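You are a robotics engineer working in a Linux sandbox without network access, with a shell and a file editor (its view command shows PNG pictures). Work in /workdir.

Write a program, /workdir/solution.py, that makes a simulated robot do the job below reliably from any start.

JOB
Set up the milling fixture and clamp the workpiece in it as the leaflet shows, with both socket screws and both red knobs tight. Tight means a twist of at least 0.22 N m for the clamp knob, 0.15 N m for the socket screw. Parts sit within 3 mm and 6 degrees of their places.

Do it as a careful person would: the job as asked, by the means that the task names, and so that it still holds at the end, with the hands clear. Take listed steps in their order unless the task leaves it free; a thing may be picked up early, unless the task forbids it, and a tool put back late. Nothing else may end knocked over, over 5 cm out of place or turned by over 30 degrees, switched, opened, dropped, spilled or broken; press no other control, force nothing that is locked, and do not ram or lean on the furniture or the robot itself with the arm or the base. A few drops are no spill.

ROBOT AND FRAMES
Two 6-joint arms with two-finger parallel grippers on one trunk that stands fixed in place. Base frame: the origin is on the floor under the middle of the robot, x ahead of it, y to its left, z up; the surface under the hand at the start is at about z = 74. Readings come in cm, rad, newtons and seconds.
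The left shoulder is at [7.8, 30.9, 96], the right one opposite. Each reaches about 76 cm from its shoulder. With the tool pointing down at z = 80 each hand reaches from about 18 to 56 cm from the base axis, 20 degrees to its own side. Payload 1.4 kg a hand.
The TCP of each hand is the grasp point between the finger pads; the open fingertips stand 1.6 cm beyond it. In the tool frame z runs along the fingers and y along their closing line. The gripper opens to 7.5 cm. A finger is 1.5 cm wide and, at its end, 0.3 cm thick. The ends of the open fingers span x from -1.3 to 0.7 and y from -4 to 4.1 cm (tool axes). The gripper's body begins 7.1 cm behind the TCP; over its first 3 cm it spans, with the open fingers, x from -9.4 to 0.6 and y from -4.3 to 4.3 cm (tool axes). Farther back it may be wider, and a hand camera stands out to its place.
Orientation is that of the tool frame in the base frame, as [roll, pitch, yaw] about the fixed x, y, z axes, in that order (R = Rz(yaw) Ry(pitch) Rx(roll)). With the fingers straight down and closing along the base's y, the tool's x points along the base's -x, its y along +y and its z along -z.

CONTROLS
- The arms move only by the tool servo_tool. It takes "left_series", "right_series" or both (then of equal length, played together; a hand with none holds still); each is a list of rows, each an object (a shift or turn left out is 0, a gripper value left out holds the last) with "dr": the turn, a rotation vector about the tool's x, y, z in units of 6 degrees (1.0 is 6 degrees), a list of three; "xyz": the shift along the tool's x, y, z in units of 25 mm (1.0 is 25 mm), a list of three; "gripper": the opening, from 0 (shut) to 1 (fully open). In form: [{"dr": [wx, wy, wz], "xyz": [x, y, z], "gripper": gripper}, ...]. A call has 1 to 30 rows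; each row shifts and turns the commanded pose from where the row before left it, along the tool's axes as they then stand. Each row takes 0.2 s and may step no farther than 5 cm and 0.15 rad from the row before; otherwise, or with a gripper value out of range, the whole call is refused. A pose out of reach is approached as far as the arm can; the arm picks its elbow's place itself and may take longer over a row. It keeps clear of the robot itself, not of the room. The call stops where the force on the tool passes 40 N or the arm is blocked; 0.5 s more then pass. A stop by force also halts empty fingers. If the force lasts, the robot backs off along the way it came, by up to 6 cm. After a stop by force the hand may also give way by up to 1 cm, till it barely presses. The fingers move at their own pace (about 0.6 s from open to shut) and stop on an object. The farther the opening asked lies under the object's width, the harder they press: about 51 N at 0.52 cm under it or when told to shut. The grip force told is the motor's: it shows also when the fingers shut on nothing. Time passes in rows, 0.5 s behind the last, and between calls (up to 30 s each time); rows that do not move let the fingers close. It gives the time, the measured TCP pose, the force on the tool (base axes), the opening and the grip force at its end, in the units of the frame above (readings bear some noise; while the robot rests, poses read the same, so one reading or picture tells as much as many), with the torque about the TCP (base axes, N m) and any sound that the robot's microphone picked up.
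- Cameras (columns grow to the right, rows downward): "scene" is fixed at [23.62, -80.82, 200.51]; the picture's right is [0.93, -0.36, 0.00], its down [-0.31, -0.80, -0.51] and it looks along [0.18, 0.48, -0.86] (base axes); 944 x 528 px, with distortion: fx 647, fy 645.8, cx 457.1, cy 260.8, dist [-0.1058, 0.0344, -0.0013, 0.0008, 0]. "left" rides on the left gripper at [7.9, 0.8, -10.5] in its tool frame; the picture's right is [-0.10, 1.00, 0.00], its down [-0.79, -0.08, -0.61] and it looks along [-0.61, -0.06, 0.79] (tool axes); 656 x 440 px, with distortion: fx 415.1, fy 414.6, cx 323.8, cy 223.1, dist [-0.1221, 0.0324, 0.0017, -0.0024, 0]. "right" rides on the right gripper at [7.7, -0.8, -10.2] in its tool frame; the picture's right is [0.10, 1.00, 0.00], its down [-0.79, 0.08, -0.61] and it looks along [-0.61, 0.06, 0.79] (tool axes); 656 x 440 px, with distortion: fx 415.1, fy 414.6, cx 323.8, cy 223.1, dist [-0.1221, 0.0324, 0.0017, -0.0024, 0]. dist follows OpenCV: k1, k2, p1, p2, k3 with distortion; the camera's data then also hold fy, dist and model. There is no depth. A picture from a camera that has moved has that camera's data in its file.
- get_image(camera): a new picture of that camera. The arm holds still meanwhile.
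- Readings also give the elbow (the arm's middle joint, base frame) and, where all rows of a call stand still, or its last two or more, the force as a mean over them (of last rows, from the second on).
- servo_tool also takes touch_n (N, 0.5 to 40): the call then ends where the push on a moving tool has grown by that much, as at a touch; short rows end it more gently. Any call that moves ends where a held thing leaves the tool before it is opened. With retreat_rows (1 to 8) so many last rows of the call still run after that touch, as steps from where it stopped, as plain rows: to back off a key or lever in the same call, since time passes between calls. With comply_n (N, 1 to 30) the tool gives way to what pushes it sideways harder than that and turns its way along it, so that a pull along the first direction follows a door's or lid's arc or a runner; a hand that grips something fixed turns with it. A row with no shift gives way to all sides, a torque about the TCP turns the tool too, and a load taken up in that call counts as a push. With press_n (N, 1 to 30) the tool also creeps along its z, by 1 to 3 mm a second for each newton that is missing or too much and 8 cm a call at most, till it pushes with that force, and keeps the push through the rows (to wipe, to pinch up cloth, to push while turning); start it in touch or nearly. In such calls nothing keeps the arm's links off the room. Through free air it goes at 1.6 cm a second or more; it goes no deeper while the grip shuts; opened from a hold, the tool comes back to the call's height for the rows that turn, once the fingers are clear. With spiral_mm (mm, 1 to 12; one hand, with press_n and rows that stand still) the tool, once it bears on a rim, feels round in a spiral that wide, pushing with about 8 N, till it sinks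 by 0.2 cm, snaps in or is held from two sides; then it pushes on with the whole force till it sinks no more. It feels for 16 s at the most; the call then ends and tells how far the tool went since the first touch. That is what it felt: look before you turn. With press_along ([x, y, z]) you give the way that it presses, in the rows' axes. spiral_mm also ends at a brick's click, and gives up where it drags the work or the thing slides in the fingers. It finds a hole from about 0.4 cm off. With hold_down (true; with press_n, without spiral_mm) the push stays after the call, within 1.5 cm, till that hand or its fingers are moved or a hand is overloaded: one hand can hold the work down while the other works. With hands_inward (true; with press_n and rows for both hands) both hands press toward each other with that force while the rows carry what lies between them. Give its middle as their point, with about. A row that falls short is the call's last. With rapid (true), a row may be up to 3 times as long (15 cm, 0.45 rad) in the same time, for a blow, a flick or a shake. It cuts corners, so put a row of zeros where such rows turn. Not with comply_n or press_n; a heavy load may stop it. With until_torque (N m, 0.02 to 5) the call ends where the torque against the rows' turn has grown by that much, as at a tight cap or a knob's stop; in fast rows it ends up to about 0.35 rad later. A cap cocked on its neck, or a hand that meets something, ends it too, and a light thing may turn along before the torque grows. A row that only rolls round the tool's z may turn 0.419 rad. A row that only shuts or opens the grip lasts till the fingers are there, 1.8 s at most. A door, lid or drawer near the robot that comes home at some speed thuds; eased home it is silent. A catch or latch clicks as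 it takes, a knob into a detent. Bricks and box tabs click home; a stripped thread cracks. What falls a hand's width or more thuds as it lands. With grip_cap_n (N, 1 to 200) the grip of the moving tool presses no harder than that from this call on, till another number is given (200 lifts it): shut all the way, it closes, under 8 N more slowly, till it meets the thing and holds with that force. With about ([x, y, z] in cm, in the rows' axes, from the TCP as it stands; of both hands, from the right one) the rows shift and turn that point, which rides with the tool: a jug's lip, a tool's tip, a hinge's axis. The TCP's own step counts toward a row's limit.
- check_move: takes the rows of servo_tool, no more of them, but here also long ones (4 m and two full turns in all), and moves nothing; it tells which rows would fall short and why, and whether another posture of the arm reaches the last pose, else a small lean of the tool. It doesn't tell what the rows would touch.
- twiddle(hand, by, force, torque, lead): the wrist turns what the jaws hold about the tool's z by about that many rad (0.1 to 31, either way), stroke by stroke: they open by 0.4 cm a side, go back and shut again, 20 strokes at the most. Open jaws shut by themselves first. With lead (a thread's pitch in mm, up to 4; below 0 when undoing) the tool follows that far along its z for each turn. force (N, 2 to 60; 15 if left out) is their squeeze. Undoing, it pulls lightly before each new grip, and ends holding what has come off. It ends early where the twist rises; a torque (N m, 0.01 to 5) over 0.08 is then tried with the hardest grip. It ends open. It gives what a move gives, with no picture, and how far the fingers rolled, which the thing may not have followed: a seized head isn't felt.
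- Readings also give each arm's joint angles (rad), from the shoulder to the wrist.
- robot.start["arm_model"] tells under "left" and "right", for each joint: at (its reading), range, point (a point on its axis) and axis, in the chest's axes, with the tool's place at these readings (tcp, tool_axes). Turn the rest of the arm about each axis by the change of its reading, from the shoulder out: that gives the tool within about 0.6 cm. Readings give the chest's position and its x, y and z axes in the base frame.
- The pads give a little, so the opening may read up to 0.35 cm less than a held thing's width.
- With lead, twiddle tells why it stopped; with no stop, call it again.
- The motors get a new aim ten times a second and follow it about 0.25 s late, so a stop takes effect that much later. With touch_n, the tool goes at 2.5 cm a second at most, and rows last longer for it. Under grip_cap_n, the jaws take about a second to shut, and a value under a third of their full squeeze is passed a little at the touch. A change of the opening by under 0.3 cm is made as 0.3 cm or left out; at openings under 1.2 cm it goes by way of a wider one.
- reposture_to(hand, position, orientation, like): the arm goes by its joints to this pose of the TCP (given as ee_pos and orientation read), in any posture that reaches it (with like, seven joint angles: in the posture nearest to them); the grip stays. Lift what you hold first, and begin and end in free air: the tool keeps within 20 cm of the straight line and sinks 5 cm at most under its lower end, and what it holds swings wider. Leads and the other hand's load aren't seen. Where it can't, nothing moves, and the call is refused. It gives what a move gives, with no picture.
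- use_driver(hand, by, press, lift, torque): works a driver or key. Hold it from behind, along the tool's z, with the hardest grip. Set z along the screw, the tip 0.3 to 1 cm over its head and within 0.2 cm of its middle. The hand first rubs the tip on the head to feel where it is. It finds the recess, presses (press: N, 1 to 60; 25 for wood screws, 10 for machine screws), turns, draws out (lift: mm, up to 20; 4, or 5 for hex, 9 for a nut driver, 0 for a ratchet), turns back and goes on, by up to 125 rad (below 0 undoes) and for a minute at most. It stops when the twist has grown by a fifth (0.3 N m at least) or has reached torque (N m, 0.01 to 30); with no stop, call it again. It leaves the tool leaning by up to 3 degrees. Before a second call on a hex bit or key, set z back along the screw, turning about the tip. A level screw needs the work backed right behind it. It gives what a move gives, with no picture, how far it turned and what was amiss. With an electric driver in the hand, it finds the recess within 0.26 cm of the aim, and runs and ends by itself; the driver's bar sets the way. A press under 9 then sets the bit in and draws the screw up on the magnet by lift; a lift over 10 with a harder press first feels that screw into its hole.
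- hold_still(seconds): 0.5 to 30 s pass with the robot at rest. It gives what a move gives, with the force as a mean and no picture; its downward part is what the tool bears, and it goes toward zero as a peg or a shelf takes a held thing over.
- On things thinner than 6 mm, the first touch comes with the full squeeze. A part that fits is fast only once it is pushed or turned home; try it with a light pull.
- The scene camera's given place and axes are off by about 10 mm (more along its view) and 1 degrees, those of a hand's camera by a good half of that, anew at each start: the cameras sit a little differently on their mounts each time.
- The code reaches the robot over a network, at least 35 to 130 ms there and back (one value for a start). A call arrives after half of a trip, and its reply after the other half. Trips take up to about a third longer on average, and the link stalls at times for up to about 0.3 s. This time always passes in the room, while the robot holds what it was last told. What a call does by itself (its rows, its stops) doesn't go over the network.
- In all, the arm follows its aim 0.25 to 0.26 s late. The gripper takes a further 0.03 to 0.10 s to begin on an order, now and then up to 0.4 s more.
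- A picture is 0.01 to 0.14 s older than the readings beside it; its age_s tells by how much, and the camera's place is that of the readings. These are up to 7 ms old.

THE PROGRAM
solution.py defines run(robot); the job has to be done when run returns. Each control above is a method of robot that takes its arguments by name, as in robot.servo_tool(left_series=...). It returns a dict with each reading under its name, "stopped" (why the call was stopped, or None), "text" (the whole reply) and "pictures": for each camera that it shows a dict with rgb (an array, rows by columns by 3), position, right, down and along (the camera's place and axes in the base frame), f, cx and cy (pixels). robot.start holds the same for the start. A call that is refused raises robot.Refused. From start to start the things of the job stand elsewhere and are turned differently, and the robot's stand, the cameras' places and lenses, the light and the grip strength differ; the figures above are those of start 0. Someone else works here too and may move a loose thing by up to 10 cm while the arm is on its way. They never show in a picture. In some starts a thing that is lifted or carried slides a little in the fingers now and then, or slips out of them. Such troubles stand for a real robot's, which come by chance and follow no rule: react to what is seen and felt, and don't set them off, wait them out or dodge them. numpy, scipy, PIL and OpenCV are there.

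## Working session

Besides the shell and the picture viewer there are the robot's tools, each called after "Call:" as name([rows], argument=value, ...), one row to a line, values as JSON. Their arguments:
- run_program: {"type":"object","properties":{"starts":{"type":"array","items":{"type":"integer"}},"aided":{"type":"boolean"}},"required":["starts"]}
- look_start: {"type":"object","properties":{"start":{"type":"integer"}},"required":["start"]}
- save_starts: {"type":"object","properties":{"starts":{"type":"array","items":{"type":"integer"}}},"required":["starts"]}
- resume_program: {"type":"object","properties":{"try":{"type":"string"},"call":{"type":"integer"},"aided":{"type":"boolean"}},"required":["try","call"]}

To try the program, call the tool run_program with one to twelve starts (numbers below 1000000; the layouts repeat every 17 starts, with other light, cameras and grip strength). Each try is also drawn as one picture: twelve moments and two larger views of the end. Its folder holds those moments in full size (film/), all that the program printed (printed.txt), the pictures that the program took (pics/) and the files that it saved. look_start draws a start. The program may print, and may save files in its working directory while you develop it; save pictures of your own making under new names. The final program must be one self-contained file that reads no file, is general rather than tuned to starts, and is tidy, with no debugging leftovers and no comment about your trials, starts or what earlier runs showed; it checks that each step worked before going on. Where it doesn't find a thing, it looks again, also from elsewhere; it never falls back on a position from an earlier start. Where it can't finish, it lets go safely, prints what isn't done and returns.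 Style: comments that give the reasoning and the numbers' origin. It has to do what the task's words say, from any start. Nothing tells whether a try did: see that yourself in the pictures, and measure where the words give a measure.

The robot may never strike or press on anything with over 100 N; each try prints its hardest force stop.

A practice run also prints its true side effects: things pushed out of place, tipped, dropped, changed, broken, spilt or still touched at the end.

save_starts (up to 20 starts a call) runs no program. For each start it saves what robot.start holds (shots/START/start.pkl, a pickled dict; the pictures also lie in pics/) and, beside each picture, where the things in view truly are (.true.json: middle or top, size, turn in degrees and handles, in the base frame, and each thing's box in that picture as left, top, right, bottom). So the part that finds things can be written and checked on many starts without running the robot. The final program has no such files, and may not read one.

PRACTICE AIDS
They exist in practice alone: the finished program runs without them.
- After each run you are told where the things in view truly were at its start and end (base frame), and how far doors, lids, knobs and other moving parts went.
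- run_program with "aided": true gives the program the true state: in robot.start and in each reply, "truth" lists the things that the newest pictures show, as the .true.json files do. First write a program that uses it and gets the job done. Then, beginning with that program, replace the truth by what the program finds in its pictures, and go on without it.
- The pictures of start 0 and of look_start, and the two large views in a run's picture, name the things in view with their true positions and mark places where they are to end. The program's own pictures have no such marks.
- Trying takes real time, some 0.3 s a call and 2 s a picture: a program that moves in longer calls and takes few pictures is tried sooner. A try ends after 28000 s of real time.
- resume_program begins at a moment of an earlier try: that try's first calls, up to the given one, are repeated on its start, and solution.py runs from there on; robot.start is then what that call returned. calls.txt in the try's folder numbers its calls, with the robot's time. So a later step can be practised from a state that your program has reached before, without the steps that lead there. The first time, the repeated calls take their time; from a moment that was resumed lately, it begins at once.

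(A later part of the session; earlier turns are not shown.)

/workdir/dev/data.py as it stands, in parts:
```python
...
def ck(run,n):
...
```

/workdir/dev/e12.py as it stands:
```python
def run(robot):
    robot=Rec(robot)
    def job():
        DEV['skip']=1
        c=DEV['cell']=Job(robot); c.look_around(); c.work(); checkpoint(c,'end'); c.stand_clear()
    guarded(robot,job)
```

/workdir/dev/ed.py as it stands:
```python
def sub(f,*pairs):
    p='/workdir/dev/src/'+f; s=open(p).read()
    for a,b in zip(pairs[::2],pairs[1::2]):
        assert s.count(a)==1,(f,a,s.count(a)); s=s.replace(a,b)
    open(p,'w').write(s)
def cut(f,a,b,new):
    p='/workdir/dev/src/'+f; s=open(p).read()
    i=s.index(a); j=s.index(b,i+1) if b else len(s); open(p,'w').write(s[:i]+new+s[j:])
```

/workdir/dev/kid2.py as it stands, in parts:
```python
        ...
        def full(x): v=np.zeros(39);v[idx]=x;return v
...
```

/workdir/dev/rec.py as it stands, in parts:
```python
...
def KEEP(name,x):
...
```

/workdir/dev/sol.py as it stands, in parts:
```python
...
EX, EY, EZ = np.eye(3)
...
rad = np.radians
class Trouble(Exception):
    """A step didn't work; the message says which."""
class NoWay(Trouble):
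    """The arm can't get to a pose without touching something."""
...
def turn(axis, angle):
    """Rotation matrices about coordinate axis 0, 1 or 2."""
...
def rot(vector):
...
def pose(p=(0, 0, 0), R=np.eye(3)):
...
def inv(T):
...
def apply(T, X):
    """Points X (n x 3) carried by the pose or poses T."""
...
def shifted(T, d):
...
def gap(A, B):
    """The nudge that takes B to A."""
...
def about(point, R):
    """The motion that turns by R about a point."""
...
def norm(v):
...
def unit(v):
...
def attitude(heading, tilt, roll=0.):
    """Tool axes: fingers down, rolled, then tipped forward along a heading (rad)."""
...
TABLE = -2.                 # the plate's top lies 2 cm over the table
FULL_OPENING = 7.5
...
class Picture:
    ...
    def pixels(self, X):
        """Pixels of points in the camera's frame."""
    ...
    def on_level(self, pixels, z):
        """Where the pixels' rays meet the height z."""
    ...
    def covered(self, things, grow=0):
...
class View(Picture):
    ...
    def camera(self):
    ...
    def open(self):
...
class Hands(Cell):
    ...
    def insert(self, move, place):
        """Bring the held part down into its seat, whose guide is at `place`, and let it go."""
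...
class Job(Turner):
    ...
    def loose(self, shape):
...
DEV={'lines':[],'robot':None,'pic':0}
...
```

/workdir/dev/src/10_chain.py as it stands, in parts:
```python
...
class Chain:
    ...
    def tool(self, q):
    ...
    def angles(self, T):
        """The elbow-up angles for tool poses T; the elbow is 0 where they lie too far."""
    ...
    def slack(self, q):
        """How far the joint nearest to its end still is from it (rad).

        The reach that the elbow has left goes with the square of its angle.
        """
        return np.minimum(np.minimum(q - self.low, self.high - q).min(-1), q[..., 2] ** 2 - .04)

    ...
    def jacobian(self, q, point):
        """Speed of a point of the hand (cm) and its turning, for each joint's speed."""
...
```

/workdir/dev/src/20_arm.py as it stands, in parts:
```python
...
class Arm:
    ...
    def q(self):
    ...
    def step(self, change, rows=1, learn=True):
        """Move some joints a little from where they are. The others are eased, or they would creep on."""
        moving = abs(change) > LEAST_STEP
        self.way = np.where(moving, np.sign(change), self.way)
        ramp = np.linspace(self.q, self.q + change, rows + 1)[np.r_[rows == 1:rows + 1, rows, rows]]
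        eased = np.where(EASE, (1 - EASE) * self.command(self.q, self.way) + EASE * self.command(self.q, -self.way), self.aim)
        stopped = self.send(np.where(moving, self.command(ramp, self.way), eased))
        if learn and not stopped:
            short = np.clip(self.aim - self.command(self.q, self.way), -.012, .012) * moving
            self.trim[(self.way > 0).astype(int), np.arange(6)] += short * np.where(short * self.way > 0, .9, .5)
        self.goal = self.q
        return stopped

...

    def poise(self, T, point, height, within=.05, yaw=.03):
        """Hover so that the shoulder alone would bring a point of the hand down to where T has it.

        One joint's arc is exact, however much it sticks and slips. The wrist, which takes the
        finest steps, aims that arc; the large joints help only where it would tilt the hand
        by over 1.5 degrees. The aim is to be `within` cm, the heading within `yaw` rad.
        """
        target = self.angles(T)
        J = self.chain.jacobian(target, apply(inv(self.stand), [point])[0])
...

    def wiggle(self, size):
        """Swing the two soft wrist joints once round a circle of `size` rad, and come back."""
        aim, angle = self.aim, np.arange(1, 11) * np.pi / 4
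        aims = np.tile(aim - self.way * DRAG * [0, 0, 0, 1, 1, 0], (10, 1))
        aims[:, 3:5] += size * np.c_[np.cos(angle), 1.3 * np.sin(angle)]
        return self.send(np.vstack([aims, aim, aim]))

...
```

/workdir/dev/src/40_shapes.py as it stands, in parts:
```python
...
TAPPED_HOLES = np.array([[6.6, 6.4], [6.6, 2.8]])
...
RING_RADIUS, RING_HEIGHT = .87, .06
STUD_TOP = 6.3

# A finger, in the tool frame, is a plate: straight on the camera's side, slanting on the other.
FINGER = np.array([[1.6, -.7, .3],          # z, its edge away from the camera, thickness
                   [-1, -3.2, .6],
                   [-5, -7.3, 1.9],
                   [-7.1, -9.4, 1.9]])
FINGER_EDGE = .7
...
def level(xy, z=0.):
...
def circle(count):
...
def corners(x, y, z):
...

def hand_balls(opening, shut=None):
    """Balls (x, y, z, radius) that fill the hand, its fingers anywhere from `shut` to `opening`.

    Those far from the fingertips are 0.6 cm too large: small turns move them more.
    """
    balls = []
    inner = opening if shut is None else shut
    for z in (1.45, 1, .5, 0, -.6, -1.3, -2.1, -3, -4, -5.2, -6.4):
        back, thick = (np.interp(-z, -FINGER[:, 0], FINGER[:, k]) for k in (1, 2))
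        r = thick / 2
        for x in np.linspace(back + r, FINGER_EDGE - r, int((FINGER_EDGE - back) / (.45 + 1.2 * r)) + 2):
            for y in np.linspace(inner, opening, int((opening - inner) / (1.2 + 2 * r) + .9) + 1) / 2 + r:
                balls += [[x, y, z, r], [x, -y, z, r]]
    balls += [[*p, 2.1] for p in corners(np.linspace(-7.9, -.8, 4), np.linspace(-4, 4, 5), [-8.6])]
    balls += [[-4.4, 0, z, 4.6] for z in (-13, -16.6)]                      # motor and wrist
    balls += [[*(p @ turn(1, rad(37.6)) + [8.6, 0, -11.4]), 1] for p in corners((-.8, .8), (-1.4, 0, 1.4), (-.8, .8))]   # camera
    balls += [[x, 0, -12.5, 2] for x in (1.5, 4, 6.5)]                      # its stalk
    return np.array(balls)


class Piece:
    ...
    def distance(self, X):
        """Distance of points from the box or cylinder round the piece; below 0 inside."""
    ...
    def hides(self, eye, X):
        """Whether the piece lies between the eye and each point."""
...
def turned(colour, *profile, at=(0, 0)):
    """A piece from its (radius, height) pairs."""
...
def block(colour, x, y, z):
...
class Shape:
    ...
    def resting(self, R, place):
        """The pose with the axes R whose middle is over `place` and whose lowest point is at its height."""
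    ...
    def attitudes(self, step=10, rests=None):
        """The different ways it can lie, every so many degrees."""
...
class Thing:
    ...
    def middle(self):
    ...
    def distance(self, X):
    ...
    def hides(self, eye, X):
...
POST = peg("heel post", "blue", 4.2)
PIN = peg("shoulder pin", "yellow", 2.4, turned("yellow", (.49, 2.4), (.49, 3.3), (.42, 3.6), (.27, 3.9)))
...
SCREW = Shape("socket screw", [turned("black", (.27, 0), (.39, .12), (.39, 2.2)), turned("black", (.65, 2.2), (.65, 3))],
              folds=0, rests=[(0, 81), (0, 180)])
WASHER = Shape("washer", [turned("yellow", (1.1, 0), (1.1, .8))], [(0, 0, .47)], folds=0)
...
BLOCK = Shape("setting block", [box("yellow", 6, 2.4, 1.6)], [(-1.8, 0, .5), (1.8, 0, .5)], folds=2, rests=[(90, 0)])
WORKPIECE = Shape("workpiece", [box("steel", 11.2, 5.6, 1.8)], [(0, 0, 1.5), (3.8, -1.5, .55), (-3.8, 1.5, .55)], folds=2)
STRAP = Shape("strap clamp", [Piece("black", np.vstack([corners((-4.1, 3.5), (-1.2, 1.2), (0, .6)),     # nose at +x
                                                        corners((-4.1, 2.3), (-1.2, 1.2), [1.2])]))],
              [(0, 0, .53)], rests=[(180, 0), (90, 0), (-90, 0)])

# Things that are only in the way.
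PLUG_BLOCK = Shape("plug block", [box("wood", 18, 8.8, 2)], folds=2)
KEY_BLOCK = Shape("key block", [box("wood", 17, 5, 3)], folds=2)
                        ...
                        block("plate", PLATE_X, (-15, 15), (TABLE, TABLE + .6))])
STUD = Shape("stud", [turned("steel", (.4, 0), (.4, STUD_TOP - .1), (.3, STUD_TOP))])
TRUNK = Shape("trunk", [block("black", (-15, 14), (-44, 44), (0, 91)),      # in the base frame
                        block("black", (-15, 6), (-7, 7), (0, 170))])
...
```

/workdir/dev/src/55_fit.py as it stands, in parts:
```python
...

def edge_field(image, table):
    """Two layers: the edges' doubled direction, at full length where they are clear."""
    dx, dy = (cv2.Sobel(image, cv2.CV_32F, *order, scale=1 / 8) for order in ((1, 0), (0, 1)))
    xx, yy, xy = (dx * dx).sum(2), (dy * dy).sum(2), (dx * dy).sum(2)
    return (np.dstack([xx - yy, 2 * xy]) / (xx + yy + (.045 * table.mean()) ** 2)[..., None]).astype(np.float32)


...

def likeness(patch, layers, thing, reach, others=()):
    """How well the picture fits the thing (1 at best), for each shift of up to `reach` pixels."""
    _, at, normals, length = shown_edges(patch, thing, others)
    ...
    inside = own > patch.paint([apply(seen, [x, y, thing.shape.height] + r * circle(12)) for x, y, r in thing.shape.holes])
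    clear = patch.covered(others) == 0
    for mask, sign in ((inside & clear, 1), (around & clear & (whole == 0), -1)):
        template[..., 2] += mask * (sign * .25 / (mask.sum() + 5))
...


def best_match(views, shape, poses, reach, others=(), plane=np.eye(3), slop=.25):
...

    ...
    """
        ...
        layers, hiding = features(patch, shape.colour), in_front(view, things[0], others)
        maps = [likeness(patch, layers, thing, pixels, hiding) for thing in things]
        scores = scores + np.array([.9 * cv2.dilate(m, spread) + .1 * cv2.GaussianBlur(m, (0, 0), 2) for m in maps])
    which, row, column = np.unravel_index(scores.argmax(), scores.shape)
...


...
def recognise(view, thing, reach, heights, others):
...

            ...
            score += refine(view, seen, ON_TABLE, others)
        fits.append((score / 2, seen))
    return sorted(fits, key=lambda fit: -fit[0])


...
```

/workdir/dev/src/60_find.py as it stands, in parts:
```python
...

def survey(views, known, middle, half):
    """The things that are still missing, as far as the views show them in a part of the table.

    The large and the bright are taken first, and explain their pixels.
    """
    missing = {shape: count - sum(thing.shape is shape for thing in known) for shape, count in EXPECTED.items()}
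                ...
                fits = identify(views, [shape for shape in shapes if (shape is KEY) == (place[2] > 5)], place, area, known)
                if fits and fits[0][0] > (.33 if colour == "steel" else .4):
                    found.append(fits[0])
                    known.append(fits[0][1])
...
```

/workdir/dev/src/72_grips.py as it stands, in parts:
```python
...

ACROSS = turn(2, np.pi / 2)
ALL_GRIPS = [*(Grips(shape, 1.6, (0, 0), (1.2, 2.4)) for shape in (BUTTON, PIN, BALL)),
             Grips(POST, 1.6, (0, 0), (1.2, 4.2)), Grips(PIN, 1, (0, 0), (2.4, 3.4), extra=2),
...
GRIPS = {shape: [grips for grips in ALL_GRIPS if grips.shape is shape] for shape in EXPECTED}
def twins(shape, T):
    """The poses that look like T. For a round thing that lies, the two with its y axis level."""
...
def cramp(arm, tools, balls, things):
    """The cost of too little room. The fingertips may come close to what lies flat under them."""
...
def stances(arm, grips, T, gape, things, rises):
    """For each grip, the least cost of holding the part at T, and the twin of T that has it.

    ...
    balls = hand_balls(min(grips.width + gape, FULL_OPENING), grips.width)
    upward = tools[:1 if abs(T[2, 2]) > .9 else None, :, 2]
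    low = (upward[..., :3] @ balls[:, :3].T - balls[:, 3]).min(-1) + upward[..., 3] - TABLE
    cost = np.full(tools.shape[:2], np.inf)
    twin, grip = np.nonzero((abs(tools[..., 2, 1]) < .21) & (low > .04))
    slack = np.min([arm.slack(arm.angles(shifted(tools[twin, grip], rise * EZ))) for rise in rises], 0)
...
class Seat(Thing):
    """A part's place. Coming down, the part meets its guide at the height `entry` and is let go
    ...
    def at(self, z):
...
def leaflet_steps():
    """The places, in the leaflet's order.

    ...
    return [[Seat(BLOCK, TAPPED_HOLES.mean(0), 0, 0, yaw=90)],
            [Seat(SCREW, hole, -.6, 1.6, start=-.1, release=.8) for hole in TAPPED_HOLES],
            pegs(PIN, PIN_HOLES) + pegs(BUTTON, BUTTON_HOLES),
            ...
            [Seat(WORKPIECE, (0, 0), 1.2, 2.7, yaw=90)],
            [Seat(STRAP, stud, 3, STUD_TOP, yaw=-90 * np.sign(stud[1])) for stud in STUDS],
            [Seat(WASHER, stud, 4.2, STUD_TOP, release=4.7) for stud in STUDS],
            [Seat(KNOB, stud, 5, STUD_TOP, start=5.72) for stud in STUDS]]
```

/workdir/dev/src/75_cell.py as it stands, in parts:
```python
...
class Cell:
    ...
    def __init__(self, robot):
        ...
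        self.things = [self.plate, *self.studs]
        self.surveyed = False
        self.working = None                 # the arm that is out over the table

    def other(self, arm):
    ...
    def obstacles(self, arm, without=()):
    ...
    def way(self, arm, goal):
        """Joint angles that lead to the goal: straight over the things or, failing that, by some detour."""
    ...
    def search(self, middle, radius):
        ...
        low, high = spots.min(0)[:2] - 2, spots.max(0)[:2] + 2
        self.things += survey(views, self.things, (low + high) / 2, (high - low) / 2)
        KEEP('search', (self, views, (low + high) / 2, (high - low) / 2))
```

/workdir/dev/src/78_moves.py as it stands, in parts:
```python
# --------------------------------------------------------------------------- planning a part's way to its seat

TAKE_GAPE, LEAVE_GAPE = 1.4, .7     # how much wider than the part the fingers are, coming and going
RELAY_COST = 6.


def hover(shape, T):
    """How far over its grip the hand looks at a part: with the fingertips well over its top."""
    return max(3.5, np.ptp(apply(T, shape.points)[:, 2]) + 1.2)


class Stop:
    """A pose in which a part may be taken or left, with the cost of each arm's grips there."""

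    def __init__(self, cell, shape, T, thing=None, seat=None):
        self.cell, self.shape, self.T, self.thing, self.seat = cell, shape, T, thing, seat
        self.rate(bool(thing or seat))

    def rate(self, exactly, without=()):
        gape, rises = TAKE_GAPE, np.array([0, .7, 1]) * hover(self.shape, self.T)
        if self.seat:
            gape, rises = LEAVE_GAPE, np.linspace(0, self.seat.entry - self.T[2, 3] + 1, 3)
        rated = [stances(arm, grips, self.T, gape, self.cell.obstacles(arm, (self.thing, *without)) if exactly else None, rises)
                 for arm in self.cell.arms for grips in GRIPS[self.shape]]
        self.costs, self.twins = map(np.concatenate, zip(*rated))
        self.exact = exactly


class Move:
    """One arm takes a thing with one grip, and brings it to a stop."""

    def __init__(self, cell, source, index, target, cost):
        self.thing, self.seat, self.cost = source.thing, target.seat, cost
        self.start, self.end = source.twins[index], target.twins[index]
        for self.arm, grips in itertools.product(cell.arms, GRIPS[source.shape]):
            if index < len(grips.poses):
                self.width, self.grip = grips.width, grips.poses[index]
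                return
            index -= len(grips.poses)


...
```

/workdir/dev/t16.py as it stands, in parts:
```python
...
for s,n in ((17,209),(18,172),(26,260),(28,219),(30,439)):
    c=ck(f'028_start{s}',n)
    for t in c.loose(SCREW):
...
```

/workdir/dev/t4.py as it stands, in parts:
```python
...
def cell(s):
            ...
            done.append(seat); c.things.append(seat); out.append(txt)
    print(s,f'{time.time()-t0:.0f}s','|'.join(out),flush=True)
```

```bash
cd /workdir && for r in 17 18 21 22 26 30; do awk -v r=$r '/== ck/{name=$NF} /probe|down/{printf "%s ", (name!=last? "\n" r " " name ":" : ""); last=name; s=$0; sub(/^ *[0-9]+ +[0-9]+ +/,"",s); gsub(/ +/," ",s); sub(/\] \[.* /,"|",s); printf "%s", s}' runs/028_start$r/dev.txt; done | cut -c1-330
```

```text
17 block: probe [ 0.03 -0.02 -0.02|3.8]
17 screw: probe [0.06 0.32 0.62|] probe [-0.45 0.15 -0.69|0.7]
17 pin: probe [-0.01 -0.07 -0.6 |0.6] down [ 0.01 -0.08 0.01|] probe [ 0.1 -0.11 -0.24|0.3] probe [ 0.09 -0.1 -0.68|] down [ 0.06 -0.16 0.02|6.2]
17 button: probe [-0.03 -0.09 -0.2 |2.4] probe [ 0.11 -0.04 -0.69|0.9] down [ 0.05 -0.04 -0.07|4.8] probe [ 0.08 -0.03 -0.2 |1.8] probe [ 0.13 -0.07 -0.21|0.9] probe [-0.04 -0.02 -0.18|1.7] probe [-0. -0.07 -0.21|2.3] down [-0.03 -0.07 -0.02|6.3]
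17 ball: probe [-1.38 1.12 0.22|] probe [-0.78 0.82 0.2 |2.9] probe [-2.63 2.01 -0.22|17.1] probe [-2.59 2.01 -0.29|15.7] probe [-0.05 0.21 0. |4.4] probe [ 0. 0.15 -0. |4.4] down [ 0.15 0.05 -0.03|7.2]
17 post: probe [-0.05 -0.23 -0.64|0.2] down [-0.01 -0.22 0.02|5.3] probe [-0.01 -0.07 -0.07|] probe [ 0.04 -0.04 -0.31|1.3] down [ 0.07 -0.06 0.06|6.1]
17 workpiece: probe [-0.2 -0.12 -0.63|0.5] down [-0.09 0.49 0.32|1.2] down [-0.14 0.55 0.32|]
17 clamp: probe [-0.38 0.05 -0.45|4.5] down [-0.37 0.05 2.82|18.2] down [-0.37 0.03 2.81|] probe [-0.03 -0.01 -1.25|] down [ 0.05 -0.06 0.13|]
17 washer: probe [-0.05 -0.05 -0.23|2.4] probe [ 0.18 0.23 -0.59|-0.5] down [0.24 0.28 0.13|2.9] probe [-0.07 -0.1 -0.38|2.2] down [0.3 0.05 0.2 |0.8]
17 knob: probe [-0.07 0.07 -0.22|3.6] probe [-0.07 0.08 -0.22|3.1] probe [ 0.01 0.05 -0.18|3.9] probe [-0.02 0.07 -0.19|4.4] probe [-0.01 0.07 -0.17|5.1] probe [ 0. 0.04 -0.18|3.5] probe [-0.02 0.04 -0.19|2.2] probe [-0.05 0.07 -0.19|3.9] probe [ 0.01 0.07 -0.24|3.2] probe [ 0. 0.08 -0.25|4.1] probe [ 0.13 -0.1 -0.29|3.7] down [
18 block: probe [ 0.06 -0.04 -0.03|2.5]
18 screw: probe [-0.09 -0.19 -0.19|0.9] probe [-0.51 -0. -0.94|-0.7] probe [-0.04 -0.08 -0. |3.4] probe [-0.03 -0.12 0. |3.4] probe [-0.02 -0.18 0.06|4.1] probe [-0.01 -0.23 0.05|4.3] probe [-0. -0.14 0.04|4.1] probe [ 0.01 -0.15 0.03|4.6] probe [-0.05 -0.24 0.12|4.1] probe [-0.03 -0.23 0.11|4.6] probe [-0.06 -0.23 0.12|3.8] pro
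18 pin: probe [ 0.09 0.04 -0.6 |-0.1] down [ 0.08 0.01 -0.02|2.1] probe [ 0.09 0.01 -0.24|1.4] probe [ 0.13 0.03 -0.78|] down [ 0.13 -0.01 -0.04|6.6]
18 button: probe [ 0.11 -0.03 -0.22|3.1] probe [ 0.16 -0.07 -0.64|0.9] down [ 0.19 -0.05 -0.11|7.8] probe [ 0.1 -0.1 -0.77|] down [ 0.05 -0.14 0.42|6.7] down [ 0.03 -0.17 0.4 |7.5]
18 ball: probe [ 0.07 -0.05 -0.12|3.3] probe [ 0.07 -0.05 -0.12|5.2] probe [-0.01 -0.02 -0.08|5.5] probe [ 0.03 -0.07 -0.07|4.3] probe [ 0.02 -0.08 0.05|3.7] probe [ 0.25 0.08 -0.04|4.8] probe [-0.04 -0.12 -0.04|3.9] probe [-0.01 -0.14 -0.05|4.3] probe [ 0.02 -0.05 -0.04|3.3] probe [ 0.03 -0.12 -0.08|2.7] probe [ 0.07 -0.03 -0.2
18 post: probe [ 0.07 -0.06 -0.87|0.3] down [ 0.05 -0.06 0.01|5.8] probe [-0.06 -0.03 -0.55|1.1] down [-0.08 -0.03 -0.01|4.2]
18 workpiece: probe [-0.02 -0.31 -1.47|-0.7]
18 clamp: probe [ 0. -0.01 -1.49|-0.7] down [ 0.08 -0.08 0.06|10.7] probe [ 0.1 -0.06 0.21|7.7] probe [-0.06 -0.28 -1.2 |4.3] down [-0.07 -0.42 1.89|14.2] down [-0.05 -0.4 1.9 |16.4]
21 block: probe [-0.01 0.07 0.1 |4.9]
21 screw: probe [ 0.11 0.1 -0.22|1.9] probe [-0.02 0.23 -0.5 |-0.6] down [0.16 0.27 0.2 |1.6] probe [-0.17 -0.06 -0.72|0.9]
21 pin: probe [ 0.01 -0.02 -0.09|1.5] probe [ 0.04 -0.09 -0.33|0.2] down [ 0.05 -0.07 0.08|6.4] probe [-0.01 -0.07 -0.47|0.4] down [ 0. -0.12 0.11|5.8]
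21 button: probe [ 0.03 0.08 -0.39|0.8] down [0.03 0.12 0.34|9.7] down [0.01 0.16 0.34|11.2] probe [-0.06 0.09 -0.02|5.2] probe [ 0.28 0.39 -0.04|] probe [-0.24 0.13 -0.01|3.7] probe [-0.23 0.13 -0.02|3.8] probe [-0.07 -0.05 -0.08|2.1] probe [ 0.1 -0.03 -0.33|0.2] down [ 0.09 -0.06 0.25|3.1]
21 ball: probe [-0.03 0.02 -0.08|0.9] probe [-0.02 0. -0.48|0.9] down [-0. -0.01 0.12|4.9]
21 post: probe [-0.04 0.06 -0.59|0.6] down [-0.04 0.09 0.06|6.1] probe [-0.04 0.03 -0.64|-0.7] down [-0. 0.02 0.1 |5.6]
21 workpiece: probe [-0.06 -0.17 -1.36|]
21 clamp: probe [-0.07 -0.08 -1.23|-0.9] down [-0.03 -0.06 0.07|9.5] probe [-0.12 -0.07 -0.67|-1.5] down [-0.06 -0.02 0.14|5.3]
21 washer: probe [ 0. -0.03 -0.12|3.6] probe [ 0.01 -0.02 -0.12|3.2] down [ 0.16 0.15 -0.01|] probe [-0.06 -0.03 -0.36|1.4] down [ 0.02 -0.04 0.09|1.2]
21 knob: probe [ 0.07 0.11 -0.27|4.3] probe [ 0.08 0.09 -0.28|] down [0.06 0.1 0.27|7.6] probe [ 0.04 -0.17 -0.36|2.5] down [ 0.07 -0.13 0.21|5.9]
22 block: probe [0.02 0.09 0.17|4.5] down [0.02 0.06 0.16|7.6]
22 screw: probe [ 0.26 -0.35 0.35|3.1] probe [-0.06 0.08 -0.67|0.1] probe [-1.7 0.3 -0.54|0.4] down [-1.71 0.29 0.23|3.7]
22 pin: probe [ 0.18 0.05 -0.74|0.7] down [0.15 0.05 0.08|6.1] probe [ 0.16 -0.1 -0.79|] down [ 0.19 -0.11 -0.01|5.8]
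22 button: probe [ 0.11 -0.04 -0.86|-0.2] down [ 0.14 -0.01 0.01|6.6] probe [-0. 0.05 -0.19|0.8] probe [-0.01 0.11 -0.21|0.7] probe [-0.02 -0.02 -0.16|1.1] probe [ 0.12 -0.07 -0.25|2.5] down [ 0.1 -0.09 -0.03|2.2]
22 ball: probe [ 0.06 0.04 -0.13|1.6] probe [ 0.07 0.08 -0.17|1.2] probe [-0.02 0.07 -0.07|2.1] probe [ 0.05 0.25 -0.36|] down [ 0.05 0.25 -0.05|4.4]
22 post: probe [-0.02 0.02 -0.02|6.3] probe [-0.04 -0.02 -0.03|] down [ 0.12 -0.15 -0.03|5.1] probe [-0.05 -0.02 -0.21|0.6] probe [-0.05 -0.03 -0.47|0.1] down [-0.02 -0.04 0.04|5.7]
22 workpiece: probe [ 0.03 -0.14 -1.4 |1.6]
22 clamp: probe [-0.04 -0.1 -0.4 |-0.1] down [-0.04 -0.13 0.4 |7.1] down [-0.05 -0.17 0.32|5.7]
26 block: probe [0.09 0.04 0.06|2.1] probe [ 0.02 -0.12 -0.02|3.1]
26 screw: probe [-0.04 -0.02 -0.6 |-0.2] down [ 0.72 -0.11 1.07|1.9] probe [-0.18 0.03 -0.42|1.8] down [-0.24 -0. 0.4 |3.2]
26 pin: probe [-0.05 -0.1 -0.41|0.9] down [-0.03 -0.13 0.05|] probe [-0.04 -0.12 -0.35|0.6] down [-0.01 -0.05 0.01|]
26 button: probe [ 0.01 -0. -0.19|1.6] probe [ 0.05 0.01 -0.45|1.1] down [0.1 0.04 0.22|5.6] probe [ 0.13 -0.01 -0.67|1.1] down [ 0.13 -0.02 -0.06|5.2]
26 ball: probe [-0.03 -0.07 -0.2 |2.3] probe [-0.08 -0.08 -0.32|0.8] down [-0.09 -0.04 0.22|3.8]
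26 post: probe [-0.13 -0.07 -0.48|1.6] down [ 0.05 -0.01 -0.43|] probe [-0.29 -0.15 -0.8 |] down [-0.2 -0.05 0.38|4.4] down [-0.12 -0.1 0.42|6.7]
26 workpiece: probe [-0.14 -0. -0.75|-1.1] down [-0.04 -0.06 0.04|4.4]
30 block: probe [ 0.06 0.02 -0.12|2.7]
30 screw: probe [ 0.16 -0.12 0.21|2.1] probe [ 0.02 -0.25 0.24|4.1] probe [ 0.05 -0.04 -0. |2.4] probe [-0.16 -0.26 0.03|3.5] probe [ 0.09 0.06 -0.14|2.5] probe [-0.06 -0.14 -0.09|3.6] probe [ 0. 0.02 -0.23|2.6] probe [-0.1 -0.31 -0.18|3.1] probe [-0.01 0.03 -0.29|2.7] probe [ 0.05 -0.25 -0.27|4.3] probe [ 0.11 -0.08 0.11|3.3] p
30 pin: probe [ 0.07 -0.02 -0.15|2.8] probe [ 0.1 -0.01 -0.65|0.2] down [0.12 0.03 0.03|8.2] probe [ 0.12 -0.07 -0.46|0.4] down [ 0.13 -0.11 0.07|6.5]
30 button: probe [ 0.14 0.02 -0.36|0.3] down [0.17 0.01 0.12|4.4] probe [ 0.07 -0.06 -0.16|1.3] probe [ 0.09 -0.08 -0.18|2.6] down [ 0.18 -0.07 -0.02|4.4]
30 ball: probe [0.06 0.03 0.01|1.2] probe [ 0.1 -0.07 -0.34|0.6] down [ 0.14 -0.08 0.13|8.2]
30 post: probe [ 0.02 -0.11 0.01|2.2] probe [ 0.04 -0.23 -0.23|0.2] down [ 0.07 -0.27 0.09|5.5] probe [-0.05 0.01 -0.12|1.9] probe [-0.01 0.06 -0.54|] down [-0.03 0.07 -0.01|5.5]
30 workpiece: probe [-0.03 -0.12 -0.49|0.3] down [-0.02 -0.23 -0.01|]
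30 clamp: probe [-0.04 0.05 -0.35|3.5] down [-0.04 0.04 2.87|] down [-0.04 0.03 2.87|17.9] probe [0.26 0.37 1.18|8.5] probe [0.26 0.38 1.17|] probe [0.2 0.35 1.16|7.2] probe [0.2 0.37 1.16|7.8] probe [0.2 0.23 1.15|8.3] probe [0.22 0.25 1.13|7.9] probe [0.12 0.32 1.17|8.3] probe [0.14 0.33 1.16|9.8] probe [0.21 0.34 1.09|7.4] pr
```

```bash
cd /workdir
python3 - <<'E'
import sys; sys.path.insert(0,'dev')
from ed import *
sub('10_chain.py','q[..., 2] ** 2 - .04)','(q[..., 2] ** 2 - .04) / 2)')
sub('20_arm.py','''            self.trim[(self.way > 0).astype(int), np.arange(6)] += short * np.where(short * self.way > 0, .9, .5)
''','''            self.trim[(self.way > 0).astype(int), np.arange(6)] += short * np.where(short * self.way > 0, .9, .5)
            self.trim = self.trim.clip(-.02, .02)
''')
cut('20_arm.py','    def poise(self','    def wiggle','''    def speeds(self, point, q=None):
        """How a point that rides with the hand moves, and how the hand turns, with each joint."""
        return self.chain.jacobian(self.q if q is None else q, apply(inv(self.stand), [point])[0])

    def poise(self, T, point, height, within=.05, yaw=.03):
        """Hover so that the shoulder alone would bring a point of the hand down to where T has it.

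        One joint's arc is exact, however much it sticks and slips. The wrist, which takes the
        finest steps, aims that arc; the large joints help only where it would tilt the hand
        by over 1.5 degrees. The aim is to be `within` cm, the heading within `yaw` rad.
        """
        J = self.speeds(point, self.angles(T))
        for lean in rad([0, 2, 4, 6]):      # leaning forward makes up for some missing reach
            target = self.angles(about(point, rot(-lean * J[3:, 1])) @ T)
            if self.slack(target) > .015:
                break
        else:
            raise NoWay("the arm doesn't reach that far")
        T = self.tool(target)
        own = apply(inv(T), [point])
        rise = np.eye(6)[1] / J[2, 1]
        weights = np.array([1, 1, 1, .4, .4, within / yaw])
        wrist = [1, 3, 4, 5]
        for attempt in range(16):
            landed, over = self.q, apply(self.tool(), own)[0, 2] - point[2]
            for _ in range(3):
                landed = landed - rise * (apply(self.tool(landed), own)[0, 2] - point[2])
            miss = np.r_[apply(self.tool(landed), own)[0] - point, gap(self.tool(landed), T)[3:]]
            change = np.zeros(6)
            change[wrist] = np.linalg.lstsq(weights[:, None] * J[:, wrist], -weights * miss, rcond=None)[0]
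            ease = 1 + max(attempt - 4, 0) * .15
            DEV['poise'] = (attempt, miss[:2].round(2), (miss[3:] * 57).round(1), round(over, 2))
            if norm((miss + J @ change)[3:]) > .026 * ease or over > height + 1:
                change = (target + rise * (height + .2) - self.q) * .9
            elif norm(miss[:2]) > within * ease or abs(miss[5]) > yaw * ease:
                change[1] = 0
                change *= .85
                if over + J[2] @ change < height / 2:
                    change = rise * (height - over - J[2] @ change)
            else:
                return
            if self.step(change):
                raise Trouble("the hand met something on its way")
        if norm(miss[:2]) > within + .4:
            raise Trouble("the hand doesn't settle over its aim")

    def lower(self, point, z, straight=False):
        """Bring a point that rides with the hand down to the height z, by the shoulder alone.

        To go `straight`, the wrist takes out the arc's slant; the elbow would do it in jumps.
        """
        J, change = self.speeds(point), np.zeros(6)
        if straight:
            change[[1, 3]] = np.linalg.lstsq(J[:3, [1, 3]], EZ * (z - point[2]), rcond=None)[0]
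        else:
            change[1] = (z - point[2]) / J[2, 1]
        self.step(change, int(abs(z - point[2]) / .3) + 1, False)

''')
sub('40_shapes.py','STUD_TOP = 6.3\n','STUD_TOP, STUD_RIM = 6.3, 6.1\n',
 'block("black", (-15, 14), (-44, 44), (0, 91)),      # in the base frame','block("black", (-15, 17.5), (-44, 44), (0, 91)),    # in the base frame',
 '''              [(0, 0, .53)], rests=[(180, 0), (90, 0), (-90, 0)])''','''              [(0, 0, .53)])''',
 '(.4, STUD_TOP - .1), (.3, STUD_TOP)','(.4, STUD_RIM), (.3, STUD_TOP)')
sub('55_fit.py','def likeness(patch, layers, thing, reach, others=()):','def likeness(patch, layers, thing, reach, others, clear):',
 '''    clear = patch.covered(others) == 0
''','',
 '''        maps = [likeness(patch, layers, thing, pixels, hiding) for thing in things]
''','''        clear = ~hidden(patch, apply(poses[0], shape.points)[:, 2].max() - .4, hiding)
        maps = [likeness(patch, layers, thing, pixels, hiding, clear) for thing in things]
''','''def edge_field(image, table):''','''def hidden(picture, z, things):
    """The pixels at which one of the things stands before the height z."""
    mask = picture.covered(things) > 0
    X = picture.on_level(np.argwhere(mask)[:, ::-1], z)
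    mask[mask] = np.any([thing.hides(picture.camera[:3, 3], X) for thing in things], 0)
    return mask


def edge_field(image, table):''',
 '''        fits.append((score / 2, seen))
''','''        fits.append((score / 2 - .04 * (shape is not SCREW and seen.T[2, 2] < .9), seen))     # most things stand
''')
E
grep -n "REFUSED\|robot itself\|out of reach" runs/028_start*/dev.txt | head; sed -n 1,60p dev/t10.py
```

```text
runs/028_start17/dev.txt:25: 209    385 SKIP the socket screw is out of reach
runs/028_start18/dev.txt:269:1045   1730 SKIP the socket screw is out of reach
runs/028_start18/dev.txt:271:1045   1730 SKIP the socket screw is out of reach
runs/028_start18/dev.txt:424:    raise Trouble(f"the {seat.shape.name} is out of reach")
runs/028_start18/dev.txt:425:<run_path>.Trouble: the strap clamp is out of reach
runs/028_start19/dev.txt:173:    raise Trouble(f"the {seat.shape.name} is out of reach")
runs/028_start19/dev.txt:174:<run_path>.Trouble: the strap clamp is out of reach
runs/028_start22/dev.txt:178:    raise Trouble(f"the {seat.shape.name} is out of reach")
runs/028_start22/dev.txt:179:<run_path>.Trouble: the strap clamp is out of reach
runs/028_start26/dev.txt:56: 357    586 SKIP the socket screw is out of reach
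import pickle,glob,re,collections,sys
C=collections.Counter(); ex={}
for f in sorted(glob.glob('runs/0'+(sys.argv[1] if len(sys.argv)>1 else '2')+'*/log.pkl')):
    try: st,log=pickle.load(open(f,'rb'))
    except Exception as e: continue
    for name,k,y in log:
        t=y if isinstance(y,str) else y.get('text','')
        for l in t.split('\n'):
            if l.startswith(('t:','left_','right_','chest','right joints','left joints')): continue
            key=name+': '+re.sub(r'-?[0-9.]+','#',l)[:230]; key=key.replace('left','S').replace('right','S')
            C[key]+=1
for k,n in C.most_common(40): print(n,k)
```

```bash
cd /workdir && python3 - <<'E'
import sys; sys.path.insert(0,'dev')
from ed import *
sub('40_shapes.py','(-15, 17.5)','(-15, 18.5)')
sub('60_find.py','''                if fits and fits[0][0] > (.33 if colour == "steel" else .4):
''','''                fits = [(score, thing) for score, thing in fits if score > (.33 if colour == "steel" else .4)
                        and not any(overlap(thing, other) for other in known)
                        and sum(ghost.shape is thing.shape and overlap(thing, ghost) for ghost in ghosts) < 2]
                if fits:
''','def survey(views, known, middle, half):','def survey(views, known, middle, half, ghosts=()):',
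'''    The large and the bright are taken first, and explain their pixels.
''','''    The large and the bright are taken first, and explain their pixels. `ghosts` are earlier
    finds that a close look didn't bear out; the same one isn't believed a third time.
''','''def survey(''','''def overlap(a, b):
    """Whether two things would take up much the same room."""
    return (b.distance(apply(a.T, a.shape.skin)) < .15).mean() > .45


def survey(''')
sub('72_grips.py','tools[:1 if abs(T[2, 2]) > .9 else None, :, 2]','tools[:1 if abs(T[2, 2]) > .999 else None, :, 2]',
 '(abs(tools[..., 2, 1]) < .21)','(abs(tools[..., 2, 1]) < ASKEW + .01)',
 '''ACROSS = turn(2, np.pi / 2)
''','''ASKEW = .35                 # rad by which the pads may meet a round part askew; shutting, they square it up
ACROSS = turn(2, np.pi / 2)
''',
 '''[Seat(SCREW, hole, -.6, 1.6, start=-.1, release=.8) for hole in TAPPED_HOLES]''','''[Seat(SCREW, hole, -.6, 1.6, start=-.1) for hole in TAPPED_HOLES]''',
 'stud, 3, STUD_TOP,','stud, 3, STUD_RIM,','stud, 4.2, STUD_TOP,','stud, 4.2, STUD_RIM,','stud, 5, STUD_TOP,','stud, 5, STUD_RIM,')
sub('75_cell.py','''        self.surveyed = False
''','''        self.ghosts, self.surveyed = [], False
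''','survey(views, self.things, (low + high) / 2, (high - low) / 2)\n        KEEP','survey(views, self.things, (low + high) / 2, (high - low) / 2, self.ghosts)\n        KEEP')
open('dev/src/78_moves.py','w').write('''# --------------------------------------------------------------------------- planning a part's way to its seat

TAKE_GAPE, LEAVE_GAPE = 1.4, .7     # how much wider than the part the fingers are, coming and going
RELAY_COST = 6.


def hover(shape, T):
    """How far over its grip the hand looks at a part: with the fingertips well over its top."""
    return max(3.5, np.ptp(apply(T, shape.points)[:, 2]) + 1.2)


def toll(shape, T):
    """The cost of putting a part down: on a narrow foot it is easily knocked over."""
    return RELAY_COST + (T[..., 2, 2] > .9) * (3 * (shape.pieces[0].half[0] < .6) + 5 * (shape is SCREW))


def reach(arm, places):
    return norm((places - apply(arm.stand, [arm.chain.base]))[..., :2])


class Move:
    """An arm brings a thing from the pose `start` to `end`, which may be a seat's.

    `grip` is the tool's pose in the thing's frame. With no `width`, the shut fingers slide it.
    """

    def __init__(self, thing, start, arm, grip, width, end, seat=None):
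        self.thing, self.start, self.end, self.seat = thing, start, end, seat
        self.arm, self.grip, self.width = arm, grip, width


class Stop:
    """A pose in which a part may be taken or left, with the cost of each arm's grips there."""

    def __init__(self, cell, shape, T, thing=None, seat=None):
        self.cell, self.shape, self.T, self.thing, self.seat = cell, shape, T, thing, seat
        self.own = np.concatenate([grips.costs for _ in cell.arms for grips in GRIPS[shape]])
        self.rate(bool(thing or seat))

    def rate(self, exactly, without=()):
        gape, rises = TAKE_GAPE, np.array([0, .7, 1]) * hover(self.shape, self.T)
        if self.seat:
            gape, rises = LEAVE_GAPE, np.linspace(0, self.seat.entry - self.T[2, 3] + 1, 3)
        rated = [stances(arm, grips, self.T, gape, self.cell.obstacles(arm, (self.thing, *without)) if exactly else None, rises)
                 for arm in self.cell.arms for grips in GRIPS[self.shape]]
        self.costs, self.twins = map(np.concatenate, zip(*rated))
        self.exact = exactly

    def move(self, index, end=None, seat=None):
        """The move that starts here with one of the grips."""
        start = self.twins[index]
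        for arm, grips in itertools.product(self.cell.arms, GRIPS[self.shape]):
            if index < len(grips.poses):
                return Move(self.thing, start, arm, grips.poses[index], grips.width, end, seat)
            index -= len(grips.poses)


def sources(cell, things, worst):
    """The stops at which things can be taken at a cost under `worst`; failing that, askew."""
    def usable(stops):
        for stop in stops:
            stop.costs[stop.costs > worst] = np.inf
        return [stop for stop in stops if np.isfinite(stop.costs).any()]

    return (usable([Stop(cell, thing.shape, thing.T, thing) for thing in things])
            or usable([Stop(cell, thing.shape, about(thing.middle, rot(ASKEW * axis)) @ thing.T, thing)
                       for thing in things if not thing.shape.folds and thing.shape is not WASHER
                       for axis in (circle(8) if abs(thing.T[2, 2]) > .9 else (EZ, -EZ))]))


def table_spots(cell, shape, step, without=()):
    """Places on the table that have room for a shape, and how much (up to 5 cm)."""
    spots = corners(np.arange(-16, 18, step), np.arange(-50, 51, step), [TABLE])
    room = np.min([thing.distance(spots + .5 * EZ) for thing in cell.obstacles(cell.arms[0], without)], 0) - shape.radius
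    return spots[room > 1], np.minimum(room[room > 1], 5)


def awkwardness(arm, places):
    """At about 39 cm from its shoulder a hand can lean the most ways."""
    return .25 * np.maximum(abs(reach(arm, places) - 39), 3)


def relay_spots(cell, shape):
    """Roomy places on the table: one handy for each arm, and two for both."""
    spots, room = table_spots(cell, shape, 1.)
    awkward, chosen = [awkwardness(arm, spots) for arm in cell.arms], []
    for bother in (*awkward, np.maximum(*awkward), np.maximum(*awkward)):
        chosen.append(spots[(room - bother).argmax()])
        room[norm(spots - chosen[-1]) < 5] = -np.inf
    return chosen


def plan(cell, seat, starts):
    """The first move of the cheapest way from one of the stops to a seat, or None.

    Where no single grip suits both ends, the part is put down in between, up to three times:
    for the other arm, or to be turned. Those stops are rated roughly until a plan uses them.
    """
    shape = seat.shape
    goal, relays = Stop(cell, shape, seat.at(seat.lowest), starts[0].thing, seat), []
    if min((start.costs + goal.own + goal.costs).min() for start in starts) > RELAY_COST + 7:
        relays = [Stop(cell, shape, shape.resting(R, spot)) for spot in relay_spots(cell, shape) for R in shape.attitudes(15)]
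    stops = [goal] + relays
    tolls = np.array([0] + [toll(shape, stop.T) for stop in relays])
    while True:
        costs = np.array([stop.costs for stop in stops])
        onward, after = np.r_[0, np.full(len(relays), np.inf)], np.zeros(len(stops), int)
        for _ in range(4):
            leave = costs + (tolls + onward)[:, None]       # the cost from leaving it there with each grip
            where, rest = leave.argmin(0), leave.min(0) + goal.own
            grip = (costs + rest).argmin(1)
            onward[1:], after[1:] = (costs + rest).min(1)[1:], where[grip][1:]
        start = min(starts, key=lambda start: (start.costs + rest).min())
        index = (start.costs + rest).argmin()
        if np.isinf(start.costs[index] + rest[index]):
            return None
        chain = [where[index]]
        while chain[-1] and len(chain) < 5:
            chain.append(after[chain[-1]])
        rough = [stops[k] for k in chain if not stops[k].exact]
        if not rough:
            DEV['plan'] = f'cost {start.costs[index] + rest[index]:.1f} r{len(chain) - 1}'
            return start.move(index, stops[chain[0]].twins[index], stops[chain[0]].seat)
        for stop in rough:
            stop.rate(True, [start.thing])


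def landings(cell, move, grasp):
    """Poses on the table in which a move's part can be left, held as it is; the best first, with their costs."""
    arm, shape = move.arm, move.thing.shape
    spots, room = table_spots(cell, shape, 3., [move.thing])
    lying = np.concatenate([twins(shape, shape.resting(R, np.zeros(3))) for R in shape.attitudes(15)])
    ends = shifted(lying, spots[:, None])
    tools = ends @ inv(grasp)
    slack = np.minimum(*(arm.slack(arm.angles(shifted(tools, rise * EZ))) for rise in (0, hover(shape, lying[0]))))
    cost = ((np.min([awkwardness(either, spots) for either in cell.arms], 0) - room)[:, None] + toll(shape, lying)
            + np.where((slack > .04) & (tools[..., 2, 2] < -.3), .12 / np.maximum(slack, .04), np.inf))
    best = cost.ravel().argsort()[:min(np.isfinite(cost).sum(), 1500)]
    if not len(best):
        return []
    ends, tools = ends.reshape(-1, 4, 4)[best], tools.reshape(-1, 4, 4)[best]
    balls, things = hand_balls(min(move.width + TAKE_GAPE, FULL_OPENING), move.width), cell.obstacles(arm, [move.thing])
    cost = cost.ravel()[best] + np.maximum(*(cramp(arm, shifted(tools, rise * EZ), balls, things) for rise in (.2, 2.5)))
    return [(cost[k], ends[k]) for k in cost.argsort() if np.isfinite(cost[k])]


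def fetch(cell, starts):
    """A move that only brings a part to a handier place on the table, or None."""
    options = []
    for start in starts:
        costs = start.costs + start.own
        for index in costs.argsort()[:min(np.isfinite(costs).sum(), 40):8]:
            move = start.move(index)
            for cost, move.end in landings(cell, move, inv(move.grip))[:1]:
                options.append((cost + costs[index], move))
    DEV['plan'] = 'fetch'
    return min(options, key=lambda option: option[0], default=(0, None))[1]


def sliding_grip(cell, arm, thing, shift):
    """The cost and the pose of the shut hand that slides a thing best by `shift`.

    The fingertips press on a flat thing, ahead of its middle so that it trails. Others are pushed from behind.
    """
    shape, ahead, balls = thing.shape, unit(shift), hand_balls(0)
    if shape in FLAT:
        top = shape.points[shape.points[:, 2] == shape.height]
        spots = apply(thing.T, corners(*(np.linspace(low + 1, high - 1, int((high - low) / 4.5) * 2 + 1 + 2 * (high - low > 5))
                                         if high - low > 3 else [0] for low, high in zip(top.min(0)[:2], top.max(0)[:2])), [shape.height]))
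        off = (spots - thing.middle) * [1, 1, 0]
        prices = .4 * (norm(off) - .7 * off @ ahead)
    else:
        prices = np.array([1., 2, 3])
        behind = ((thing.middle - apply(thing.T, shape.points)) @ ahead).max() + prices
        spots = level((thing.middle - behind[:, None] * ahead)[:, :2], TABLE)
    outward = thing.middle - apply(arm.stand, [arm.chain.base])[0]
    R = attitude(*corners(np.arctan2(outward[1], outward[0]) + rad(np.arange(-45, 46, 15)),
                          rad(np.arange(0, 71, 5)), rad(np.arange(-90, 91, 15))).T)
    tools = pose(spots[:, None] - lowest_corner(R), R).reshape(-1, 4, 4)
    stages = [shifted(tools, .2 * EZ + step) for step in (0, hover(shape, thing.T) * EZ, shift / 2, shift)]
    slack = np.min([arm.slack(arm.angles(stage)) for stage in stages], 0)
    cost = np.repeat(prices, len(R)) + 2 * tools[:, 2, 2] + np.where(slack > .02, .08 / np.maximum(slack, .02), np.inf)
    for k, stage in enumerate(stages):
        if (open := np.isfinite(cost)).any():
            cost[open] += cramp(arm, stage[open], balls, cell.obstacles(arm, [thing] * (k > 1))) / 2
    return cost.min(), tools[cost.argmin()]


def slide_plan(cell, thing):
    """A move that slides a part over the table to where it is easier to take, or None."""
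    shape, options = thing.shape, []
    skin, things = apply(thing.T, shape.skin), cell.obstacles(cell.arms[0], [thing])
    room = lambda shift: min(other.distance(skin + shift).min() for other in things)
    for shift in np.vstack([5 * circle(12), 9 * circle(12)]):
        if all(room(shift * share) > min(room(0) + share - .3, 1.5) for share in (.2, .4, .6, .8, 1)):
            ease = min((Stop(cell, shape, shifted(thing.T, shift), thing).costs).min(), 8)
            options.append((ease + .5 * min(reach(arm, thing.middle + shift)[0] for arm in cell.arms) - .3 * min(room(shift), 5), shift))
    moves = []
    for rating, shift in sorted(options, key=lambda option: option[0]):
        if moves and rating > min(total for total, _ in moves) + 1:
            break
        for arm in cell.arms:
            cost, tool = sliding_grip(cell, arm, thing, shift)
            if np.isfinite(cost):
                moves.append((rating + cost, Move(thing, thing.T, arm, inv(thing.T) @ tool, 0, shifted(thing.T, shift))))
    DEV['plan'] = 'slide %.1f' % min([m[0] for m in moves], default=0)
    return min(moves, key=lambda option: option[0], default=(0, None))[1]


''')
sub('40_shapes.py','''def hand_balls(''','''def lowest_corner(R):
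    """The shut fingertips' lowest corner, from the TCP, for tool axes R (... x 3 x 3)."""
    ends = corners((FINGER[0, 1], FINGER_EDGE), (-FINGER[0, 2], FINGER[0, 2]), [FINGER[0, 0]]) @ np.swapaxes(R, -1, -2)
    return np.take_along_axis(ends, ends[..., 2:].argmin(-2, keepdims=True), -2)[..., 0, :]


def hand_balls(''','''
# Things that are only in the way.''','''FLAT = (WASHER, BLOCK, WORKPIECE, STRAP)

# Things that are only in the way.''')
E
dev/build.sh dev/rec.py dev/e12.py; cat > dev/t18.py <<'E'
from t4 import *
def show(c,seat,t):
    t0=time.time(); out=''
    for k in range(4):
        S=sources(c,[t],7); m=S and (plan(c,seat,S) or fetch(c,S)) or slide_plan(c,t)
        if m is None: out+=' NONE'; break
        tool=m.start@m.grip
        out+=f" | {m.arm.side[0]} {DEV['plan']} w{m.width} lean{np.degrees(np.arccos(-tool[2,2])):.0f} incl{np.degrees(np.arcsin(abs(tool[2,1]))):.0f} by{(m.end-m.start)[:2,3].round(0)}"
        if m.seat: break
        t.T=m.end
    print(t.shape.name,f'{time.time()-t0:.0f}s',out,flush=True)
far=lambda c,shape:max((t for t in c.things if t.shape is shape),key=lambda t:min(reach(a,t.middle) for a in c.arms))
seats=[s for st in leaflet_steps() for s in st]
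for s,shape in [((12,WORKPIECE),(3,WORKPIECE),(7,WORKPIECE),(3,STRAP),(8,STRAP),(5,STRAP)),((16,WASHER),(14,PIN),(8,SCREW),(6,POST))][int(sys.argv[1])]:
    c=cell(s); k=[x.shape for x in seats].index(shape); t=far(c,shape)
    c.things=[x for x in c.things if x is t or x.shape not in [y.shape for y in seats[:k]]]+seats[:k]; print(s,end=' '); show(c,seats[k],t)
if sys.argv[1]=='1':
  for s,n in ((17,209),(18,172),(26,260)):
    c=ck(f'028_start{s}',n); t=max(c.loose(SCREW),key=lambda t:t.middle[0]); print(s,end=' '); show(c,seats[2],t)
E
(timeout 570 python3 dev/t18.py 0 > /tmp/a.txt 2>&1 & timeout 570 python3 dev/t18.py 1 > /tmp/b.txt 2>&1; wait; cat /tmp/a.txt /tmp/b.txt)
```

```text
12 workpiece 13s  | l slide 39.5 w0 lean60 incl57 by[-9.  0.] | l slide 34.2 w0 lean40 incl38 by[-8.  4.] | l slide 21.9 w0 lean25 incl24 by[-9.  0.] | l cost 5.1 r0 w5.6 lean36 incl0 by[ -1. -26.]
3 workpiece 11s  | l slide 39.3 w0 lean50 incl50 by[-8.  4.] | l slide 36.3 w0 lean40 incl38 by[0. 9.] | l slide 24.5 w0 lean35 incl34 by[-9.  0.] | l cost 5.5 r0 w5.6 lean36 incl0 by[ -5. -26.]
7 workpiece 7s  | l slide 23.4 w0 lean30 incl29 by[-8.  4.] | l cost 2.5 r0 w5.6 lean30 incl0 by[ -9. -28.]
3 strap clamp 8s  | r slide 28.0 w0 lean35 incl34 by[-5. -8.] | r cost 10.8 r1 w2.4 lean30 incl0 by[-30.  24.] | r cost 2.4 r0 w2.4 lean24 incl0 by[16.  7.]
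8 strap clamp 3s  | r slide 26.8 w0 lean30 incl29 by[-4.  2.] | r cost 7.4 r0 w2.4 lean12 incl0 by[-15.  18.]
5 strap clamp 1s  | r cost 2.1 r0 w2.4 lean30 incl0 by[-19.  34.]
16 washer 4s  | l slide 29.2 w0 lean45 incl45 by[-4.  8.] | l cost 5.4 r0 w2.2 lean36 incl0 by[-15.  -1.]
14 shoulder pin 15s  NONE
8 socket screw 14s  | r slide 42.4 w0 lean50 incl48 by[ 0. -5.] | r slide 40.5 w0 lean60 incl49 by[0. 5.] | r slide 42.4 w0 lean50 incl48 by[ 0. -5.] | r slide 40.5 w0 lean60 incl49 by[0. 5.]
6 heel post 13s  | l cost 15.9 r1 w4.2 lean36 incl0 by[-24.  -7.] | l cost 4.0 r0 w1.6 lean36 incl0 by[12. 10.]
17 socket screw 8s  | r slide 27.6 w0 lean35 incl17 by[0. 9.] | r cost 16.0 r1 w3.0 lean30 incl0 by[-23.  27.] | r cost 6.1 r0 w1.3 lean39 incl0 by[17. -0.]
18 socket screw 7s  | r cost 19.0 r1 w3.0 lean36 incl0 by[-30.  -9.] | r cost 6.4 r0 w1.3 lean39 incl0 by[15. 54.]
26 socket screw 6s  | r cost 18.3 r1 w1.3 lean39 incl0 by[-24.  -1.] | l cost 6.6 r0 w1.3 lean39 incl0 by[16.  7.]
```

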